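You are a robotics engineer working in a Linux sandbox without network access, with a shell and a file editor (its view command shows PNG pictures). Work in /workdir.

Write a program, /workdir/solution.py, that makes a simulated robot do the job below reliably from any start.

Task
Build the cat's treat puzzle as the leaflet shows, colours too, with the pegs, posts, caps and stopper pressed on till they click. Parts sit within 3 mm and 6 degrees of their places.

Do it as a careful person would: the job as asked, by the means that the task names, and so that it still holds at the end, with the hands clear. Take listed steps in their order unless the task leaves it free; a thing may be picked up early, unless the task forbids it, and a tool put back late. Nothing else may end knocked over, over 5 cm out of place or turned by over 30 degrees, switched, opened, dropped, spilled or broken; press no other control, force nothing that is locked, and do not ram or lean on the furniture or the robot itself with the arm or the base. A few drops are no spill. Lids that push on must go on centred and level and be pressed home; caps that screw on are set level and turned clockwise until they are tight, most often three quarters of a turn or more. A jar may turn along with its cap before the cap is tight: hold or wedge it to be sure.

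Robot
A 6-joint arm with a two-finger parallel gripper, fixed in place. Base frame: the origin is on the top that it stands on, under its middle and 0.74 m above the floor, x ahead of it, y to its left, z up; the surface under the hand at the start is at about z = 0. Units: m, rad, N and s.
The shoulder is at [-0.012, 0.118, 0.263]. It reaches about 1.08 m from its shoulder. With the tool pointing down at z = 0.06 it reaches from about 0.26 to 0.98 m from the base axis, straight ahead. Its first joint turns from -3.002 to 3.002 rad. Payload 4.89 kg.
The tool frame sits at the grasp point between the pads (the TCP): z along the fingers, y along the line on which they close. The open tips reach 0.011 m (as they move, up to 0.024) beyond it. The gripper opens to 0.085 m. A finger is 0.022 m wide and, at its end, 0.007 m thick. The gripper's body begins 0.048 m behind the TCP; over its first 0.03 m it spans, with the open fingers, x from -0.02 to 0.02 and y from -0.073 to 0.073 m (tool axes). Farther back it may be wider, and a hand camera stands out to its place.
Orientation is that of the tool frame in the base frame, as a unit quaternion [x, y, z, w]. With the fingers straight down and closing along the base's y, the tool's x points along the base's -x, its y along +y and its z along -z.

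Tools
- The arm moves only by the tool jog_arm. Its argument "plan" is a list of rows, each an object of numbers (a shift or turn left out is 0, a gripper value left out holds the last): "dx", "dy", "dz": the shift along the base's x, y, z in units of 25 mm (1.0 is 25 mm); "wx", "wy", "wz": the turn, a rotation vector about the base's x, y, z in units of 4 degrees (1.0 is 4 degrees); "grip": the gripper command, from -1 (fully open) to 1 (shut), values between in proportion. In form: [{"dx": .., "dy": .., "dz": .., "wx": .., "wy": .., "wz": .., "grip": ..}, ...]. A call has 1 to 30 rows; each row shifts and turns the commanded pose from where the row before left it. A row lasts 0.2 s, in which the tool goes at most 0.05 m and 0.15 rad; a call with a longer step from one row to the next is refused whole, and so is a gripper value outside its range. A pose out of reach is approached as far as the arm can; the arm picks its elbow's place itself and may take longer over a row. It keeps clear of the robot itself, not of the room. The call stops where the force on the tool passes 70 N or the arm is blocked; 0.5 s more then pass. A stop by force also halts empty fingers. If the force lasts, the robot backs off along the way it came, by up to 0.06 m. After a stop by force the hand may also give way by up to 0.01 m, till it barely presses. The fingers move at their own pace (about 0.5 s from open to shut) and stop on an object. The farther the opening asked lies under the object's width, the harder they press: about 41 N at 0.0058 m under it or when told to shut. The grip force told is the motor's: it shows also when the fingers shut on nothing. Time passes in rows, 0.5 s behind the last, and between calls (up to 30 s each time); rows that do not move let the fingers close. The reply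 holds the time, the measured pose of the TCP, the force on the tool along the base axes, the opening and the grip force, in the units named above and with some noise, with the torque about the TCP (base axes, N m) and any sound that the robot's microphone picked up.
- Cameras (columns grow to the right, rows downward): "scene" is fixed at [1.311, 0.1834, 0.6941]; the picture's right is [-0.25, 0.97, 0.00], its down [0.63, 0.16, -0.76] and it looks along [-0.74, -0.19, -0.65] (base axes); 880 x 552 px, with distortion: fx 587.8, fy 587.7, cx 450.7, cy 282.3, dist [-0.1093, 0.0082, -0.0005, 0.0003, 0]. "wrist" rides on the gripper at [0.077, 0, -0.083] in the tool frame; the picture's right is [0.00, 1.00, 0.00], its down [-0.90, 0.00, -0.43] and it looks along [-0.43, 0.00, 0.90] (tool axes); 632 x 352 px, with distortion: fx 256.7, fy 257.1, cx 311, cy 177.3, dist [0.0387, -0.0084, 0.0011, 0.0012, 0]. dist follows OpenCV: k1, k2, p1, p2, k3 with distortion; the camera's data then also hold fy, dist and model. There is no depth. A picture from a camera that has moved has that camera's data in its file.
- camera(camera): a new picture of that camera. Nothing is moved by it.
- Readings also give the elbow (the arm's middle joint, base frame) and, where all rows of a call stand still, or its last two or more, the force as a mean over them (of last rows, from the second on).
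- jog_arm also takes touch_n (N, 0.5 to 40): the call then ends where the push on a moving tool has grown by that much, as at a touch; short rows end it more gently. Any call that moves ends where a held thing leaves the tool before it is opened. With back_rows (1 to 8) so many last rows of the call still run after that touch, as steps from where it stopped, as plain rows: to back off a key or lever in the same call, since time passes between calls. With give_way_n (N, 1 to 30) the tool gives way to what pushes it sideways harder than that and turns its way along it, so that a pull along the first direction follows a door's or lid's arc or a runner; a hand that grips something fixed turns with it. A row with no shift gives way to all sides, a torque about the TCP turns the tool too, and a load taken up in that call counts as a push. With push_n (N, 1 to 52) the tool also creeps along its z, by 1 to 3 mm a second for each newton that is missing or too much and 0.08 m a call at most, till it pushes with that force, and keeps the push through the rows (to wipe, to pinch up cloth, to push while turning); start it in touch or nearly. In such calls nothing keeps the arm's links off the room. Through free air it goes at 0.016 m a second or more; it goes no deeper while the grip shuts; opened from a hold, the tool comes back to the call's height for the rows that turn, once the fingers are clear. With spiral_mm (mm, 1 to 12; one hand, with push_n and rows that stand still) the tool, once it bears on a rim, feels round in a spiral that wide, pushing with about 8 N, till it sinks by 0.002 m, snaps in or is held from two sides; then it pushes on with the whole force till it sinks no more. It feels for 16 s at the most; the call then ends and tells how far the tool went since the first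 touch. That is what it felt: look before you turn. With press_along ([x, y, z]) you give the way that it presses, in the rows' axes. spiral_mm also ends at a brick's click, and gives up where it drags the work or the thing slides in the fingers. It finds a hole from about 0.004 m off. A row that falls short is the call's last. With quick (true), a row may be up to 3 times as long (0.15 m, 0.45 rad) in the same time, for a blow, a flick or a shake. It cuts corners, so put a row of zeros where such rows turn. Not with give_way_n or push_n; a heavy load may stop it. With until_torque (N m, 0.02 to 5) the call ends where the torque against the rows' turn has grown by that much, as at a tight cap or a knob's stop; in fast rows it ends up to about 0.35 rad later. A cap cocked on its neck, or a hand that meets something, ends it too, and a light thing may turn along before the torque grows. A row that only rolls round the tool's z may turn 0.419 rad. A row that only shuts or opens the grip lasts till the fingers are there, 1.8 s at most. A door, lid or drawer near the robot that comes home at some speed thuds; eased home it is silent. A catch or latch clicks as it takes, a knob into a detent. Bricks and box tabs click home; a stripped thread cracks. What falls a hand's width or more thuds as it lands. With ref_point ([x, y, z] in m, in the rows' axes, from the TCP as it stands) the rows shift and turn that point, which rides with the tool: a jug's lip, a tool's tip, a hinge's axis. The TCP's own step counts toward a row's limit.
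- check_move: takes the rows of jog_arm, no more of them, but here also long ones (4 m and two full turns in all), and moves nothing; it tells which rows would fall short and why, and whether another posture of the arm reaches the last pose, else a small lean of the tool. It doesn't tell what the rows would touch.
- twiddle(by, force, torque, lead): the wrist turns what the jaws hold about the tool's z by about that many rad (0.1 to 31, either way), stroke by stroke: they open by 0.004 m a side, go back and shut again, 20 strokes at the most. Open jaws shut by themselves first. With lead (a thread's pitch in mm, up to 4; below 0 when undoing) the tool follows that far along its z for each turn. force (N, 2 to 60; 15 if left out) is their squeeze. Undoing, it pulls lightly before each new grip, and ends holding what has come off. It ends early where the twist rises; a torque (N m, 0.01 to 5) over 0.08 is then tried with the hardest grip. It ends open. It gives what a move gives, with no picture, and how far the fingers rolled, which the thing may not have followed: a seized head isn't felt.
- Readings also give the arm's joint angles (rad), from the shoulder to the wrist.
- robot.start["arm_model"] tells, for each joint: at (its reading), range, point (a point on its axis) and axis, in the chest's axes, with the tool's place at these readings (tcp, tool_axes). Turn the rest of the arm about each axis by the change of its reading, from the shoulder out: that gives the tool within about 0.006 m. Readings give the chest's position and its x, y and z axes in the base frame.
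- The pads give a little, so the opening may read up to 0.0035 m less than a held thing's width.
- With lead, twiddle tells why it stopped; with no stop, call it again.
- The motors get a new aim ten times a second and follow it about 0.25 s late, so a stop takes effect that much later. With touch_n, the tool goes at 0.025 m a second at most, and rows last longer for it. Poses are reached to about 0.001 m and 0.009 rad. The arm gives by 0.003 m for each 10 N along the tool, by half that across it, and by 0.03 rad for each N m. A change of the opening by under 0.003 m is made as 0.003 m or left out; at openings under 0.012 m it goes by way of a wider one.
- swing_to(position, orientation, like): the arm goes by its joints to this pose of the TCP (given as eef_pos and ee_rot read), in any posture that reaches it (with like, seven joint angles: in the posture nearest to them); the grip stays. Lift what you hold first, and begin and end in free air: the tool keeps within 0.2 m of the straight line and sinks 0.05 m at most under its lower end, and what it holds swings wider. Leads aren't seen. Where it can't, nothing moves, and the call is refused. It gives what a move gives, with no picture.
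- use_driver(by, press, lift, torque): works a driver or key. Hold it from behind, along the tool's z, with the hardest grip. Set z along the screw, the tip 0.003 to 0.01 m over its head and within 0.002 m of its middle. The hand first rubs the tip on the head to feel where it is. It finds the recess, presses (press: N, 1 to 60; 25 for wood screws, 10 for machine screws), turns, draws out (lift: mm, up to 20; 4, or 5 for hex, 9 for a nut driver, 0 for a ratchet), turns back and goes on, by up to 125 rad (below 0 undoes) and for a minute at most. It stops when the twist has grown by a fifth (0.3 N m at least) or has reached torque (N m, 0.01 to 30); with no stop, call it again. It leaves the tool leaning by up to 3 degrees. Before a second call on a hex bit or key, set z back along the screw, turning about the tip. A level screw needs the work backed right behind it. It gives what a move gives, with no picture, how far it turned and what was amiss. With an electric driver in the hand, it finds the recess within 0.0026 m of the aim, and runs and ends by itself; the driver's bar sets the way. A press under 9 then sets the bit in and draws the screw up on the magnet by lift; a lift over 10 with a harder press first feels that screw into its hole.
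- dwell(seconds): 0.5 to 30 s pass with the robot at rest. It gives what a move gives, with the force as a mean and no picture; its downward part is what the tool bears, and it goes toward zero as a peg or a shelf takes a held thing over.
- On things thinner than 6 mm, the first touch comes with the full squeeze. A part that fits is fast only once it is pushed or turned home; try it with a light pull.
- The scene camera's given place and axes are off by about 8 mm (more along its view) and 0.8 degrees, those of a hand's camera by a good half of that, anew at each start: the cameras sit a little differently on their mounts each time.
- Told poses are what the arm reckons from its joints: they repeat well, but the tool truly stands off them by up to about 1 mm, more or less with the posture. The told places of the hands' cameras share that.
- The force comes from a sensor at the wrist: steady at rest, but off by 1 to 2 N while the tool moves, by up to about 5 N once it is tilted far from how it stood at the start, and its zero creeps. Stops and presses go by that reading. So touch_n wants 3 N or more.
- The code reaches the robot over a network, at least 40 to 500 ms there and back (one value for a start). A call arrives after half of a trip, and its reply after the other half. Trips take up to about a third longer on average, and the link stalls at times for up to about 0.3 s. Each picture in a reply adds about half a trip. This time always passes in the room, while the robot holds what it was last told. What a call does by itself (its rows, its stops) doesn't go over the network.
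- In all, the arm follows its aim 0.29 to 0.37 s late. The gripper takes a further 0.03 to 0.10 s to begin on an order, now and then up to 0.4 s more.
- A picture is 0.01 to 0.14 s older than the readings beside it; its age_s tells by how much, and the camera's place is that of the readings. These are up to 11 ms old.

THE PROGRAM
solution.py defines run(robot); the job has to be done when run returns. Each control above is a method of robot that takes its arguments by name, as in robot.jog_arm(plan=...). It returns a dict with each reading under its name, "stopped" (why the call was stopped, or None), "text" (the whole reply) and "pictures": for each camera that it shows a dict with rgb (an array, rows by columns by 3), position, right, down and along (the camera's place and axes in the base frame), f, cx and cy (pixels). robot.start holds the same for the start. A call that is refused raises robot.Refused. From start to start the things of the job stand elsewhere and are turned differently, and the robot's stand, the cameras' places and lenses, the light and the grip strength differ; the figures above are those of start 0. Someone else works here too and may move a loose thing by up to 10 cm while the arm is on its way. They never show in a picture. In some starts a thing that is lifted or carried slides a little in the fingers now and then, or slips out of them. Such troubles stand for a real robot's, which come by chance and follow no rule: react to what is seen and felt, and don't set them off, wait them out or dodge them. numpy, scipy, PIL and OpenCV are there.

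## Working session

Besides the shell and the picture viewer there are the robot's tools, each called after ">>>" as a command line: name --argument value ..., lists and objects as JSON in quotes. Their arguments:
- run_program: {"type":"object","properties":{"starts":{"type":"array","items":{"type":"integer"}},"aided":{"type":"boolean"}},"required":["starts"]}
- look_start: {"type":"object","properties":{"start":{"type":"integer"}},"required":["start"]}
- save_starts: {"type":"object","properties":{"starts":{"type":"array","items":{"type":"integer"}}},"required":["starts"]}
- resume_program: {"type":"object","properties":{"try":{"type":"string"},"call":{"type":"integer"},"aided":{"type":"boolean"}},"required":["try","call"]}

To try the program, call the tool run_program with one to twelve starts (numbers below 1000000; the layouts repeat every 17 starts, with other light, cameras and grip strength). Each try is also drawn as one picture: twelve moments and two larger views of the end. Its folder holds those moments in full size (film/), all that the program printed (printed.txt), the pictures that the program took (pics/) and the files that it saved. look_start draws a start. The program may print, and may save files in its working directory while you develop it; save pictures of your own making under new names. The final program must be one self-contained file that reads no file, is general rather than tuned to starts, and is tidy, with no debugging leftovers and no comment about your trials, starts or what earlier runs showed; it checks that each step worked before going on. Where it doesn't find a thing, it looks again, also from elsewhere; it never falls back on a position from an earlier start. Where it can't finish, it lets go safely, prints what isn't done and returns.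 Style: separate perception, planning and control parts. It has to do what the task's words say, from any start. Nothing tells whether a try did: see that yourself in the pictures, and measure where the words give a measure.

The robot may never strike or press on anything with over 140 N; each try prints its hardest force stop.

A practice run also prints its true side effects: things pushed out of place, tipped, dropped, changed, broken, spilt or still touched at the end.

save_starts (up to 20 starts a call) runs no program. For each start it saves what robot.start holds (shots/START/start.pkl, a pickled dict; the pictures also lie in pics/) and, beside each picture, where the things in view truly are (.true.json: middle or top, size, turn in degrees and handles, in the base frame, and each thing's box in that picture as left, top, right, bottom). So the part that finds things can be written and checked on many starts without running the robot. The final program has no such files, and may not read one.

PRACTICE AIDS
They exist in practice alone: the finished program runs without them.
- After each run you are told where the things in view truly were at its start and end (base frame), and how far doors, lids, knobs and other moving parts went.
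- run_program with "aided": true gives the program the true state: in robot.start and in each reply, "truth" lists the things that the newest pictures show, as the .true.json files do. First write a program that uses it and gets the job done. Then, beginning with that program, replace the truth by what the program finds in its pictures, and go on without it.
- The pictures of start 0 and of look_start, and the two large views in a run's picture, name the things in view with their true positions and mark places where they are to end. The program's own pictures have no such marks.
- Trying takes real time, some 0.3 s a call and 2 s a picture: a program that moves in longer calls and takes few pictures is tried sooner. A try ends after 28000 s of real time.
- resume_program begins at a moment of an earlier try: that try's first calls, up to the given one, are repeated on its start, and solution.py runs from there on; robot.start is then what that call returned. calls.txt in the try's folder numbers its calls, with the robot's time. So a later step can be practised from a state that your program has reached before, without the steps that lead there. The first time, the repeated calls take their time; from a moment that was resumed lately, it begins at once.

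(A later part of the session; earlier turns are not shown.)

```bash
cd /workdir && cat src/50_grasps.py
```

```text
# ======================================================================================
# Planning: how to take a part and how to set it down
# ======================================================================================

MOST_LEAN = 62 * DEG
GAPS_TO_TAKE = ((8 * MM, 0.0), (5 * MM, 0.35), (3 * MM, 1.0))       # beside each pad, with its cost
GAPS_TO_LEAVE = ((5 * MM, 0.0), (2.5 * MM, 0.4))
SHOVE = 0.02                                                         # how far a tray is pushed to make room


class Relief:
    """The heights of things round some points, grown by several margins: what a hand from above has to clear."""
    MARGINS = np.array([(0, -0.5), (1, 1), (2.5, 2), (4.5, 3.5), (8, 6)])       # sideways and upward, mm
    COSTS = np.array([np.inf, 6.0, 2.4, 1.1, 0.4, 0.0])

    def __init__(self, things, points):
        self.corner = points[:, :2].min(axis=0) - 0.24
        self.size = ((np.ptp(points[:, :2], axis=0) + 0.48) / MM).astype(int)
        height = np.zeros(self.size[::-1], np.float32)
        plates = [apply(t.pose, t.shape.outline) for t in things if t.shape in (BOARD, TRAY)]
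        plates += [corners(low, high)[1::2] for low, high in STAND]
        for plate in sorted(plates, key=lambda plate: plate[0, 2]):
            cells = np.round((plate[:, :2] - self.corner) / MM).astype(np.int32)
            cv2.fillConvexPoly(height, cv2.convexHull(cells), float(plate[0, 2]))
        for thing in things:
            if thing.shape not in (BOARD, TRAY):
                surface, layer = apply(thing.pose, thing.shape.surface), np.zeros_like(height)
                np.maximum.at(layer.ravel(), self._cells(surface), surface[:, 2])
                layer[[0, -1]] = layer[:, [0, -1]] = 0
                height = np.maximum(height, cv2.dilate(layer, np.ones((13, 13))) if thing.shape is LEAFLET else layer)
        self.grown = np.array([cv2.dilate(height, self._disc(r)).ravel() + up * MM for r, up in self.MARGINS], np.float32)

    @staticmethod
    def _disc(radius):
        steps = np.arange(-int(radius), int(radius) + 1)
        return (np.hypot(*np.meshgrid(steps, steps)) <= radius + 0.01).astype(np.uint8)

    def _cells(self, points):
        u, v = (np.clip((points[..., k] - self.corner[k]) / MM + 0.5, 0, self.size[k] - 1).astype(np.int32) for k in (0, 1))
        return v * self.size[0] + u

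    def clears(self, points):
        return points[..., 2] > self.grown[1, self._cells(points)]

    def depth(self, points):
        """How far points lie under the heights with their widest margins."""
        return self.grown[-1, self._cells(points)] - points[..., 2]

    def tightness(self, tools, opening):
        """For each tool pose, a cost for how near the hand comes to anything."""
        cloud, level = hand_cloud(round(opening, 3)).astype(np.float32), np.full(len(tools), len(self.MARGINS))
        for piece in (cloud[cloud[:, 2] > 0], cloud[cloud[:, 2] <= 0]):
            alive = np.flatnonzero(level)
            for rows in np.array_split(alive, len(alive) // 500 + 1):
                T = tools[rows].astype(np.float32)
                points = piece @ T[:, :3, :3].transpose(0, 2, 1) + T[:, None, :3, 3]
                cells = self._cells(points)
                i, j = np.nonzero(points[..., 2] < self.grown[-1, cells])
                np.minimum.at(level, rows[i], (points[i, j, 2] > self.grown[:, cells[i, j]]).sum(axis=0))
        return self.COSTS[level]


def plan_carry(room, start, goal, opening, load):
    """Poses of a way on which a held part keeps close over what it passes, so that it could not fall far; None if the
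    arm has no such way."""
    ends = np.array([start, goal])
    relief, hand, skin = Relief(room.things, ends[:, :3, 3]), hand_cloud(round(opening, 3)), apply(load.pose, load.shape.skin)
    line = np.array([start] + glide(start, goal, laps_between(room.arm, start, goal), pace=0.2))
    steps, span = np.arange(len(line)), (goal - start)[:3, 3] * (1, 1, 0)
    ways = []
    for bow in (0, 0.12, -0.12, 0.25, -0.25):
        way = line.copy()
        way[:, :3, 3] += np.outer(np.sin(np.linspace(0, np.pi, len(line))), bow * np.cross(Z, span))
        fingers, part = (cloud @ way[:, :3, :3].transpose(0, 2, 1) + way[:, None, :3, 3] for cloud in (hand, skin))
        foot = part[..., 2].min(axis=1)
        need = way[:, 2, 3] + np.max([relief.depth(fingers).max(axis=1) + 4 * MM, relief.depth(part).max(axis=1) + 14 * MM,
                                      BOARD.high[2] + 20 * MM - foot], axis=0)
        heights = (need - 0.01 * np.maximum(np.abs(steps[:, None] - steps) - 1, 0)).max(axis=1)
        cost = (foot + heights - way[:, 2, 3]).mean() + 0.03 * abs(bow)
        way[:, 2, 3] = heights
        ways.append((cost, [*glide(start, way[0], pace=0.2), *way[1:], *glide(way[-1], goal, pace=0.2)]))
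    for _, way in sorted(ways, key=lambda way: way[0]):
        if room.arm_room(ends)[1] >= 0 and room.arm_passes(np.array([start] + way), ends):
            return way
    return None


@dataclass(eq=False)
class Grasps:
    """Ways to hold a part by one pinch: tool poses in the part's frame, and their costs."""
    pinch: Pinch
    poses: np.ndarray
    costs: np.ndarray


def pad_contact(patch, tips, x, z):
    """For pads with their tips at some points: how many of a patch's points they cover, over what extent and where."""
    u, v = (patch @ x)[None] - (tips @ x)[:, None], (tips @ z)[:, None] - (patch @ z)[None]
    covered = (np.abs(u) < 9.6 * MM) & (v > 1.4 * MM) & (v < 34 * MM)
    share = covered / np.maximum(covered.sum(axis=1, keepdims=True), 1)
    middle = share @ patch
    extent = np.sqrt(12 * np.maximum(share @ (patch ** 2).sum(axis=1) - (middle ** 2).sum(axis=1), 0))
    return covered.sum(axis=1), extent, (share * u).sum(axis=1), middle


@functools.lru_cache(maxsize=None)
def grasps_of(shape, pinch):
    low, high = np.array(pinch.low) * MM, np.array(pinch.high) * MM
    endwise, beyond = abs(pinch.line[2]) > 0.5, 13 * MM * (np.abs(pinch.line) < 0.5)
    step = 1.5 * MM if shape.is_round else 2.5 * MM
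    patch, tips = lattice(low, high, step * 2 / 3), lattice(low - beyond, high + beyond, step)
    full_count = len(lattice(np.zeros(3), np.minimum(high - low, 19 * MM), step * 2 / 3))
    full_extent = min(20 * MM, 0.9 * np.linalg.norm(high - low))
    cloud = hand_cloud(round((pinch.width + 5) * MM, 4))
    cloud = cloud[cloud[:, 2] > -60 * MM]
    poses, costs = [], []
    for pitch in [0] if endwise and shape.is_round else np.arange(-180, 180, 5) * DEG:
        z = rot(pinch.line * pitch) @ (X if endwise else -Z)
        R = np.c_[np.cross(pinch.line, z), pinch.line, z]
        count, extent, aside, middle = pad_contact(patch, tips, R[:, 0], z)
        cost = (pinch.penalty + 2 * ramp(extent, full_extent, 0) + 3.5 * ramp(count, full_count, 0) + 50 * np.abs(aside)
                + 70 * np.hypot(*middle[:, :2].T) + 0.3 * (pitch != 0) + np.arccos(abs(np.cos(pitch))))
        keep = np.flatnonzero(extent > 0.38 * full_extent)
        origins = tips[keep] - tip_reach(pinch.width * MM) * z
        free = shape.distance((origins[:, None] + cloud @ R.T).reshape(-1, 3)).reshape(len(keep), -1).min(axis=1) > 1.9 * MM
        poses += [pose(origin, R) for origin in origins[free]]
        costs += list(cost[keep[free]])
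    return Grasps(pinch, np.array(poses), np.array(costs))


def usual_grasps(part):
    return [grasps_of(part.shape, pinch) for pinch in part.shape.pinches]


def pad_touches(points, tips):
    """Where each of the two pads first meets some points (in tool axes) as they close with their tips at some places."""
    covered = (np.abs(points[:, 0] - tips[:, :1]) < 12.5 * MM) & (points[:, 2] < tips[:, 2:] + 1.5 * MM)
    for side in (1, -1):
        outward = np.where(covered, side * points[:, 1], -1)
        touching = (outward > outward.max(axis=1, keepdims=True) - 0.8 * MM).astype(np.float32)
        yield touching @ points / touching.sum(axis=1, keepdims=True)


def makeshift_grasps(part):
    """Ways to hold a part as it lies by any two opposite corners, edges or faces: for where no usual grasp has room."""
    shape, holds = part.shape, {}
    surface = shape.surface[np.linspace(0, len(shape.surface) - 1, 2500).astype(int)]
    level = part.pose[:3, np.abs(part.pose[2, :3]).argmin()]
    for yaw, lean in itertools.product(range(0, 180, 10), range(-45, 46, 15)):
        R = part.pose[:3, :3].T @ tool_rotation(np.arctan2(level[1], level[0]) + yaw * DEG) @ rot(Y * lean * DEG)
        points = (surface @ R).astype(np.float32)
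        low, high = points.min(axis=0) * (1, 0, 1), points.max(axis=0) * (1, 0, 1)
        tips = lattice(low + np.array([-8, 0, 3]) * MM, np.minimum(high + (8 * MM, 0, 3 * MM), low + (1, 0, 0.04)), shape.radius / 13)
        one, other = pad_touches(points, tips.astype(np.float32))
        middle, width = (one + other) / 2, one[:, 1] - other[:, 1]
        skew = np.linalg.norm((one - other)[:, ::2], axis=1) / np.maximum(width, MM)
        inset = np.min([(11 * MM - np.abs(p[:, 0] - tips[:, 0]), tips[:, 2] - p[:, 2]) for p in (one, other)], axis=(0, 1))
        lever = np.linalg.norm((apply(part.pose, middle @ R.T) - part.centre)[:, :2], axis=1)
        costs = 6 * skew + 3 * ramp(inset, 8 * MM, 2 * MM) + 60 * lever + abs(lean * DEG)
        for k in np.flatnonzero((skew < 0.3) & (inset > 2.8 * MM) & (width > 8 * MM) & (width < 0.07)):
            for way in (1, -1):
                key = (yaw, way, round(width[k] / MM), round(middle[k, 1] / MM))
                pinch = Pinch(way * R[:, 1], key[2], *[R @ middle[k] / MM] * 2)
                origin = R @ (tips[k] + (0, middle[k, 1], -tip_reach(width[k])))
                holds.setdefault(key, (pinch, []))[1].append((pose(origin, R * (way, way, 1)), costs[k]))
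    return [Grasps(pinch, *map(np.array, zip(*options))) for pinch, options in holds.values()]


def straddles(part, tool, width, opening):
    """Whether only the pads meet a part when the hand comes down over it and closes."""
    skin = apply(part.pose, part.shape.surface[::5])
    for rise, spread_to in [(0, width + 4 * MM)] + [(h * MM, opening) for h in (0, 8, 18, 30, 45)]:
        boxes = hand_boxes(round(spread_to, 4))[:, :, None]
        if box_distance(to_local(tool, skin - rise * Z), boxes[:, 0], boxes[:, 1]).min() < 0.3 * MM:
            return False
    return True


@dataclass(eq=False)
class Goal:
    """A pose to bring a part into: its place on the board, or a free spot."""
    pose: np.ndarray
    place: Place = None
    cost: float = 0.0

    @property
    def most_lean(self):
        return self.place.lean * DEG if self.place else MOST_LEAN


@dataclass(eq=False)
class Stop:
    """A pose of the hand at which it closes on a part or lets go of it."""
    cost: float
    part: Thing
    pinch: Pinch
    tool: np.ndarray
    opening: float
    goal: Goal

    @property
    def hover(self):
        """The pose over this one in which the fingertips clear the part."""
        top = apply(self.part.pose, self.part.shape.skin)[:, 2].max()
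        return shifted(self.tool, Z * max(top + 0.012 - lowest_point(self.tool, self.opening), 0.02))


def lean_costs(tools, most_lean):
    lean = np.arccos(np.clip(-tools[:, 2, 2], -1, 1))
    return np.where(lean < most_lean, 0.2 * lean + 0.7 * lean ** 2 + 5 * np.abs(tools[:, 2, 1]), np.inf)


def rough_costs(relief, frames, grasps, most_lean=MOST_LEAN):
    """For each pose of a part and each grasp, a cost no higher than that of the stop, from a few corners of the hand."""
    boxes = hand_boxes(grasps.pinch.width * MM)
    outmost = np.concatenate([corners(*box)[1::2] for box in boxes[[0, 1, 6, 7, 14, 15]]])
    costs = np.array([lean_costs(T @ grasps.poses, most_lean) for T in frames])
    for T, row in zip(frames, costs):
        alive = np.flatnonzero(np.isfinite(row))
        tools = T @ grasps.poses[alive]
        row[alive[~relief.clears(outmost @ tools[:, :3, :3].transpose(0, 2, 1) + tools[:, None, :3, 3]).all(axis=1)]] = np.inf
    return costs


def stop_costs(room, relief, tools, width, gaps, most_lean=MOST_LEAN):
    """The cost of stopping in each of some tool poses with a part between the pads, and the best opening there."""
    cost, opening = lean_costs(tools, most_lean), np.zeros(len(tools))
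    openings = np.array([min(width + 2 * side, WIDE) for side, _ in gaps])
    for rise in (0, 0.07):
        alive = np.flatnonzero(np.isfinite(cost))
        if len(alive):
            arm_room = room.arm_room(tools[alive] + pose(rise * Z) - np.eye(4))
            cost[alive] += np.where(arm_room > 0.004, ramp(arm_room, 0.04, 0), np.inf)
    alive = np.flatnonzero(np.isfinite(cost))
    shut = relief.tightness(tools[alive], width)
    cost[alive[np.isinf(shut)]] = np.inf
    alive, shut = alive[np.isfinite(shut)], shut[np.isfinite(shut)]
    options = np.array([np.maximum(relief.tightness(tools[alive], o), shut) + extra for o, (_, extra) in zip(openings, gaps)])
    cost[alive] += options.min(axis=0)
    opening[alive] = openings[options.argmin(axis=0)]
    return cost, opening


def plan_pickups(room, start, part, goals, repertoire=usual_grasps):
    """Stops at which a part can be taken so that it can be left at one of some goals; the best come first."""
    if not goals:
        return
    goal_poses, goal_costs, most_lean = np.array([g.pose for g in goals]), np.array([g.cost for g in goals]), goals[0].most_lean
    here, there = Relief(room.things, part.centre[None]), Relief(room.things, goal_poses[:, :3, 3])
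    frame = part.pose
    if part.shape.is_round and 3 * DEG < part.tilt < 177 * DEG:
        frame = pose(frame[:3, 3], swing(frame[:3, 1], np.cross(Z, frame[:3, 2])) @ frame[:3, :3])
        frame = part.pose @ flat_pose(0, 0, 0, yaw_of(inverse(part.pose) @ frame))
    frames = frame @ np.array(part.shape.spins[:None if repertoire is usual_grasps else 1])
    batches, onward = [], {}
    for grasps in repertoire(Thing(part.shape, frame)):
        bound = grasps.costs + rough_costs(here, frames, grasps)
        usable, onward[grasps] = np.isfinite(bound).any(axis=0), np.zeros(len(grasps.costs))
        if usable.any():
            leaving = rough_costs(there, goal_poses, Grasps(grasps.pinch, grasps.poses[usable], None), most_lean)
            onward[grasps][usable] = (leaving + goal_costs[:, None]).min(axis=0)
        bound += onward[grasps]
        order = np.argsort(bound, axis=None)[:min(np.isfinite(bound).sum(), 40000)]
        batches += [(bound.flat[order[k]], grasps, np.unravel_index(order[k:k + 400], bound.shape))
                    for k in range(0, len(order), 400)]
    found = []
    for bound, grasps, (spins, picks) in sorted(batches, key=lambda batch: batch[0]) + [(np.inf, None, (None, None))]:
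        while found and found[0].cost <= bound + 0.3:
            stop = found.pop(0)
            if straddles(stop.part, stop.tool, stop.pinch.width * MM, stop.opening):
                yield stop
        if grasps is None:
            return
        width, tools = grasps.pinch.width * MM, frames[spins] @ grasps.poses[picks]
        costs, openings = stop_costs(room, here, tools, width, GAPS_TO_TAKE)
        costs += grasps.costs[picks] + trip_costs(room, start, tools) + np.where(costs < Relief.COSTS[1], 0, np.inf)
        cheapest = np.argsort(costs + onward[grasps][picks])[:np.isfinite(costs).sum()]
        cheapest = cheapest[np.sort(np.unique(picks[cheapest], return_index=True)[1])[:20]]
        for k in cheapest:
            ends = goal_poses @ grasps.poses[picks[k]]
            leaving = stop_costs(room, there, ends, width, GAPS_TO_LEAVE, most_lean)[0]
            leaving += goal_costs + trip_costs(room, tools[k], ends) + np.where(leaving < Relief.COSTS[1], 0, np.inf)
            if np.isfinite(leaving).any():
                found.append(Stop(costs[k] + leaving.min(), Thing(part.shape, frames[spins[k]]), grasps.pinch, tools[k],
                                  openings[k], goals[leaving.argmin()]))
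        found.sort(key=lambda stop: stop.cost)


def varied(stops, shunned):
    """The stops whose tool poses differ from some that have failed and from those of all earlier stops."""
    earlier = list(shunned)
    for stop in itertools.islice(stops, 300):
        if all(np.greater(gap(stop.tool, T), (0.008, 9 * DEG)).any() for T in earlier):
            earlier.append(stop.tool)
            yield stop


def plan_deliveries(room, start, load, pinch, goals):
    """Stops at which a held part (a Thing in the tool frame) is at one of some goals; the best come first."""
    if not goals:
        return
    goal_poses, width = np.array([g.pose for g in goals]), pinch.width * MM
    tools = goal_poses @ inverse(load.pose)
    relief = Relief(room.things, goal_poses[:, :3, 3])
    costs, openings = stop_costs(room, relief, tools, width, GAPS_TO_LEAVE, goals[0].most_lean + 5 * DEG)
    costs += np.array([g.cost for g in goals]) + trip_costs(room, start, tools)
    for k in np.argsort(costs)[:np.isfinite(costs).sum()]:
        yield Stop(costs[k], Thing(load.shape, goal_poses[k]), pinch, tools[k], openings[k], goals[k])


def home_goals(table, part, places):
    """The poses in which a part sits in one of some places, if no other loose part lies there."""
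    return [Goal(table.home(place).pose @ spin, place) for place in places
            if place.shape is part.shape and set(table.in_the_way(place)) <= {part} for spin in part.shape.spins]


def parking_goals(shape, spots, most_tilt=np.pi):
    """The poses in which a part can be put down at some free spots: its least tilted ones, and others up to a tilt."""
    tilts = np.array([angle_between(R[2], Z) for R, _ in shape.put_downs])
    goals = []
    for k, (rank, spot), turn in itertools.product(np.flatnonzero(tilts <= max(most_tilt, tilts.min() + DEG)), enumerate(spots), range(0, 360, 30)):
        R = rot(Z * turn * DEG) @ shape.put_downs[k][0]
        goals.append(Goal(pose(spot - R @ shape.centre * (1, 1, 0) - Z * shape.lowest(R), R), None, 0.2 * rank + shape.put_downs[k][1]))
    return goals


def plan_parkings(room, start, load, pinch, spots, homes):
    """Stops at which a held part can be put down; those from which it gets to one of its homes most easily come first."""
    goals, stops, turns = parking_goals(load.shape, spots), [], []

    def onward(stop):
        if stop.part.tilt < 60 * DEG or not homes:
            return 1.0
        for extra, next_goals in ((0, homes), (3, [goal for goal in goals if goal.cost < stop.goal.cost - 2])):
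            for pickup in plan_pickups(room, stop.tool, stop.part, next_goals):
                return extra + (pickup.cost - pickup.goal.cost) / 2
        return 12.0

    for stop in plan_deliveries(room, start, load, pinch, goals):
        if len(stops) >= 30 or len(stops) > 3 and stop.cost + 2.5 > min(s.cost for s in stops):
            break
        if sum(np.allclose(stop.tool[:3, :3], R) for R in turns) < 2:
            stop.cost += onward(stop)
            stops.append(stop)
            turns.append(stop.tool[:3, :3])
    return sorted(stops, key=lambda stop: stop.cost)


def plan_presses(room, start, part):
    """Tool poses in which the shut fingertips stand on the middle of a seated part; the best come first."""
    top = apply(part.pose, Z * part.shape.high[2])
    yaws = yaw_of(part.pose) + np.arange(0, 360, 15) * DEG
    tools = np.array([pose(top + Z * tip_reach(0), tool_rotation(yaw)) for yaw in yaws])
    costs = stop_costs(room, Relief(room.things, top[None]), tools + pose(-2 * MM * Z) - np.eye(4), 0.0, [(0.0, 0.0)])[0]
    costs += trip_costs(room, start, tools, 0.03) + (0 if part.shape.is_round else np.abs(np.cos(yaws - yaws[0])))
    return tools[np.argsort(costs)[:np.isfinite(costs).sum()]]


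def plan_shoves(room, start, tray, part):
    """Pairs of tool poses between which the shut fingertips push a tray away from a part beside it; the best come first."""
    beside = to_local(tray.pose, part.centre)
    axis = (np.abs(beside) - TRAY.high)[:2].argmax()
    out, along = tray.pose[:3, axis] * np.sign(beside[axis]), tray.pose[:3, 1 - axis]
    rest = [t for t in room.things if t is not tray]
    around = Relief([t for t in rest if t is not part and not tray.bears(t)], tray.centre[None])
    if not around.clears(apply(tray.pose, TRAY.surface * (1, 1, 0.4)) - 1.3 * SHOVE * out).all():
        return []
    ways, costs = [], []
    for aside, clear, turn, lean in itertools.product(range(-40, 41, 10), (16, 20, 26), range(4), range(-30, 31, 15)):
        R = tool_rotation(yaw_of(tray.pose) + turn * np.pi / 2) @ rot(Y * lean * DEG)
        edge = tray.centre + out * TRAY.high[axis] + along * aside * MM - R[:, 2] * tip_reach(0)
        ways.append((pose(edge + out * clear * MM, R), pose(edge + out * (11 * MM - SHOVE), R)))
        costs.append(0.04 * abs(aside))
    ways = np.array(ways)
    for tools, things in ((ways[:, 0], room.things), (ways[:, 1], rest)):
        costs = costs + stop_costs(room, Relief(things, tools[:, :3, 3]), tools, 0.0, [(0.0, 0.0)])[0] + trip_costs(room, start, tools)
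    return ways[np.argsort(costs)[:np.isfinite(costs).sum()]]


def centred(load, pinch):
    """A part's pose in the tool frame once the pads have drawn it into their middle."""
    middle = (np.array(pinch.low) + pinch.high) / 2 * MM
    R = swing(load.pose[:3, :3] @ pinch.line, Y) @ load.pose[:3, :3]
    return pose(apply(load.pose, middle) * (1, 0, 1) - R @ middle, R)
```

```bash
cd /workdir && sed -n 288,380p src/10_models.py; sed -n 124,131p src/20_vision.py; sed -n 174,182p src/20_vision.py; sed -n 246,253p src/20_vision.py;  sed -n 365,372p src/20_vision.py; sed -n 396,402p src/20_vision.py
```

```text
                    np.r_[np.where(facing, 0.5, 1.0), 0.5 * weight[facing]])
        return points, tangents, weight


def tilted(axis, *degrees, extra=0.0):
    """Ways to put a part down, tilted about an axis of its own, with costs that favour those nearer upright."""
    return [(rot(sign * axis * tilt * DEG), extra + (tilt / 45) ** 2) for tilt in degrees for sign in ((1, -1) if tilt else (1,))]


def peg_shape(name, colour, height, lying_tilt):
    profile = [(0, 0), (3.4, 0), (4.8, 1.5), (4.8, 12), (9, 12), (9, 24), (7.05, height - 3), (6.2, height - 0.9), (4.4, height),
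               (0, height)]
    pinches = [Pinch(Y, 18, (0, 0, 13), (0, 0, height - 4))]
    for skew, way in itertools.product(np.array([0, 11, -11, 21, -21]) * DEG, (1, -1)):
        radii, heights = np.array(profile).T * [[abs(np.sin(skew))], [np.cos(skew)]]
        aside = max(3, height / 2 * abs(np.sin(skew)) - 3)
        pinches.append(Pinch(way * rot(X * skew) @ Z, round((heights + radii).max() - (heights - radii).min(), 1),
                             (-3, -aside, height / 2), (3, aside, height / 2), 1 + 8 * abs(skew)))
    return PartShape(name, (18, 18, height), colour, [Lathe(profile)], pinches, tilted(Y, 90), (0, lying_tilt))


def cover_shape(colour):
    profile = [(0, 0), (17.2, 0), (17.2, 7), (22, 7), (22, 11.2), (21.2, 12), (7, 12), (7, 24.8), (5.8, 26), (0, 26)]
    pinches = [Pinch(Y, 14, (0, 0, 13), (0, 0, 25)), Pinch(Y, 44, (0, 0, 7), (0, 0, 12), 2.5)]
    return PartShape(colour + " cover", (44, 44, 26), colour, [Lathe(profile)], pinches, tilted(Y, 0, 25, 50, 135, 180), (0, 180))


def post_shape():
    outline = [(-10, 0), (10, 0), (10, 14), (15, 14), (15, 90), (4.5, 90), (4.5, 72), (-4.5, 72), (-4.5, 90), (-15, 90),
               (-15, 14), (-10, 14)]
    pinches = [Pinch(X, 12, (0, -15, 45), (0, 15, 74)), Pinch(Y, 30, (-6, 0, 45), (6, 0, 85), 1.0)]
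    return PartShape("post", (12, 30, 90), None, [Prism(outline, -6, 6, ACROSS_X)], pinches, tilted(Y, 0, 90) + tilted(X, 90), crease=0.7)


def tube_shape():
    axle = [(0, 15), (6, 15), (6, 28), (3.5, 28), (3.5, 41), (0, 41)]
    solids = [Lathe([(0, 0), (16, 0), (16, 8), (0, 8)]), Lathe([(13, 40), (16.2, 40), (16.2, 52), (13, 52)])]
    solids += [Lathe(axle, flat_pose(0, 0, 46 * MM, turn) @ ACROSS_X) for turn in (0, np.pi)]
    wall = Lathe([(13, 8), (16, 8), (16, 64), (13, 64)])
    pinches = [Pinch(Y, 32.4, (0, 0, 38), (0, 0, 63)), Pinch(X, 32.4, (0, 0, 2), (0, 0, 34), 2.0),
               Pinch(X, 32.4, (0, 0, 54), (0, 0, 63), 2.0)]
    return PartShape("tube", (82, 33, 64), "white", solids, pinches, tilted(X, 0, 90) + tilted(X, 15, extra=1) + tilted(Y, 15, extra=1),
                     clear=[wall], crease=0.7, clarity=0.8)


def cap_shape():
    outline = [(9.25, 17.25), (8.25, 18.25), (-8.25, 18.25), (-9.25, 17.25)]
    block = Prism(outline + [(-x, -y) for x, y in outline], 0, 12.6, pocket=Prism(rectangle(12.6, 30.6), -9, 10))
    pinches = [Pinch(Y, 37, (-9.5, 0, 0), (9.5, 0, 13)), Pinch(X, 19, (0, -18.5, 0), (0, 18.5, 13), 1.5)]
    return PartShape("cap", (19, 37, 13.4), "black", [block], pinches, tilted(Y, 0, 25, 90, 180) + tilted(X, 25) + tilted(X, 90, extra=5),
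                     crease=0.3)


def fence_shape():
    crest = [(x, 36 + 4 * np.cos(x * 3 * np.pi / 64)) for x in np.linspace(64, -64, 25)]
    outline = [(-64, 12), (-50, 12), (-50, 0), (50, 0), (50, 12), (64, 12)] + crest
    pinches = [Pinch(Y, 12, (-30, 0, 13), (30, 0, 36))]
    pinches += [Pinch(way * Z, 40, (x - 5, -6, 20), (x + 5, 6, 20), 1.5) for x in (-42.7, 0, 42.7) for way in (1, -1)]
    return PartShape("fence", (128, 12, 40), "green", [Prism(outline, -6, 6, ACROSS_Y)], pinches, tilted(Y, 0, 90) + tilted(X, 90, extra=10))


POST, TUBE, CAP, FENCE = post_shape(), tube_shape(), cap_shape(), fence_shape()
STOPPER = PartShape("stopper", (32, 32, 17), "purple",
                    [Lathe([(0, 0), (12.6, 0), (12.6, 7), (16, 7), (16, 15.8), (14.8, 17), (0, 17)])],
                    [Pinch(Y, 32, (0, 0, 7), (0, 0, 16))], tilted(Y, 0, 25, 45, 64, 90, 180), (0, 64, 90, 180))
CUP = PartShape("cup", (42, 42, 34), None, [Lathe([(0, 0), (20.7, 0), (21, 34), (18.3, 34), (18.3, 3), (0, 3)])],
                [Pinch(Y, 42, (0, 0, 3), (0, 0, 34))], tilted(Y, 0, 25, 90, 180), (0, 90, 180), crease=0.8, clarity=0.9)
COVERS = {colour: cover_shape(colour) for colour in ("red", "yellow", "blue")}
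PEGS = {"orange": peg_shape("tall peg", "orange", 60, 93.4), "teal": peg_shape("short peg", "teal", 40, 90)}
KIT = {POST: 2, TUBE: 1, CAP: 2, STOPPER: 1, CUP: 3, FENCE: 2, **dict.fromkeys(COVERS.values(), 1),
       **dict.fromkeys(PEGS.values(), 3)}

# Places on the board, mm from its middle.
WELLS = [(-128, 62), (-62, 62), (4, 62)]
MORTISES, SPINNER = [(70, 56), (140, 56)], (105, 56)
SLOTS = [(78, -26), (78, -78)]
PEG_HOLES = [(x, y) for y in (-22, -76) for x in (-138, -92, -46)]
BOARD = SlabShape("board", (340, 220, 22), "wood",
                  [rectangle(340, 220, radius=14)] + [circle(21.5, c) for c in WELLS]
                  + [rectangle(12.6, 20.6, c) for c in MORTISES] + [rectangle(101, 12.9, c) for c in SLOTS]
                  + [circle(5.2, c, 16) for c in PEG_HOLES], 8)
TRAY = SlabShape("tray", (210, 280, 18), "wood", [rectangle(210, 280, radius=10)], 8, plain_sides=True)

# The leaflet's origin is the middle of its lower edge; PLAN is its picture of the board from above.
PLAN_CENTRE, PLAN_SCALE = np.array([124.5, -106]), 0.312
PLAN_OUTLINE = rectangle(340 * PLAN_SCALE, 220 * PLAN_SCALE, radius=4)
PLAN = SlabShape("plan", (340 * PLAN_SCALE, 220 * PLAN_SCALE, 0), None, [PLAN_OUTLINE], 3)
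LEAFLET = SlabShape("leaflet", (424, 300, 3), "paper",
                    [rectangle(424, 300), PLAN_OUTLINE + PLAN_CENTRE, rectangle(408, 88, (0, -13)), rectangle(204, 176, (0, 31))],
                    12, pose(rotation=rot(X * 60 * DEG)) @ pose((0, 0.15, -3 * MM)))


@dataclass(eq=False)
        """Takes what known things cover (sets of points) and the lines that they draw (poses of slabs) out of searches."""
        self.explained = np.zeros((2, self.height, self.width), np.uint8)
        for points in bodies:
            points = points[to_local(self.pose, points)[:, 2] > 0.02]
            if len(points) > 2:
                cv2.fillConvexPoly(self.explained[0], cv2.convexHull(np.clip(self.project(points), -4e3, 4e3).astype(np.int32)), 1)
        self.explained[0] = cv2.dilate(self.explained[0], np.ones((5, 5), np.uint8))
        for slab in lines:
    def activity(self):
        """Whether edges of differing directions that nothing explains are near each pixel."""
        def make():
            angle, levels = self._edges()
            total, a, b = (cv2.blur((levels[0] * f).astype(np.float32), (41, 41)) for f in (1, np.cos(2 * angle), np.sin(2 * angle)))
            return np.where(self.searched, ramp((total - np.hypot(a, b)) * 41 ** 2, 5, 25), UNSEEN).astype(np.float32)
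        return self.cached("activity", make)


            u, v = pixels(points)
            v = np.clip(v, 0, view.height - 1) + (bins[:, None] * view.height).astype(np.float32)
            score = weight @ cv2.remap(maps, u, v, cv2.INTER_NEAREST, borderValue=UNSEEN * 255) / 255
            if shape.colour:
                tint = cv2.remap(view.tint(shape.colour), *pixels(apply(T, shape.core)), cv2.INTER_NEAREST, borderValue=UNSEEN)
                score = 0.6 * score + 0.4 * tint.mean(axis=0)
            row += score
    return total / len(views)
            normal_matrix, pull = prior.copy(), prior @ offset
            for m, on_hand in found:
                residual, gradient, world = m.residuals(m.view.tool if on_hand else T)
                inner, local = gradient @ m.view.pose[:3, :3], to_local(m.view.pose, world)
                J = np.c_[np.c_[gradient, np.cross(world - T[:3, 3], gradient)] * (not on_hand), -inner, -np.cross(local, inner)]
                weight = m.weight * m.strength / (1 + (residual / (0.3 * reach)) ** 2)
                normal_matrix += J.T @ (J * weight[:, None])
                pull += J.T @ (weight * residual)
    """Searches a square of the table for the board, a tray or the leaflet; gives the fits, best first."""
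    poses = [flat_pose(centre[0], centre[1], 0, yaw) for yaw in yaws]
    shifts = square_grid(half, 0.009)
    for other in others:
        shifts = shifts[np.linalg.norm(shifts[:, :2] + centre[:2] - other.centre[:2], axis=1) > (0.11 if shape is LEAFLET else 0.19)]
    prior = LEVEL if views[0].camera.calibrated else stiffness((30, 30, 6), (0.7, 0.7, 20))
    fits = []
```

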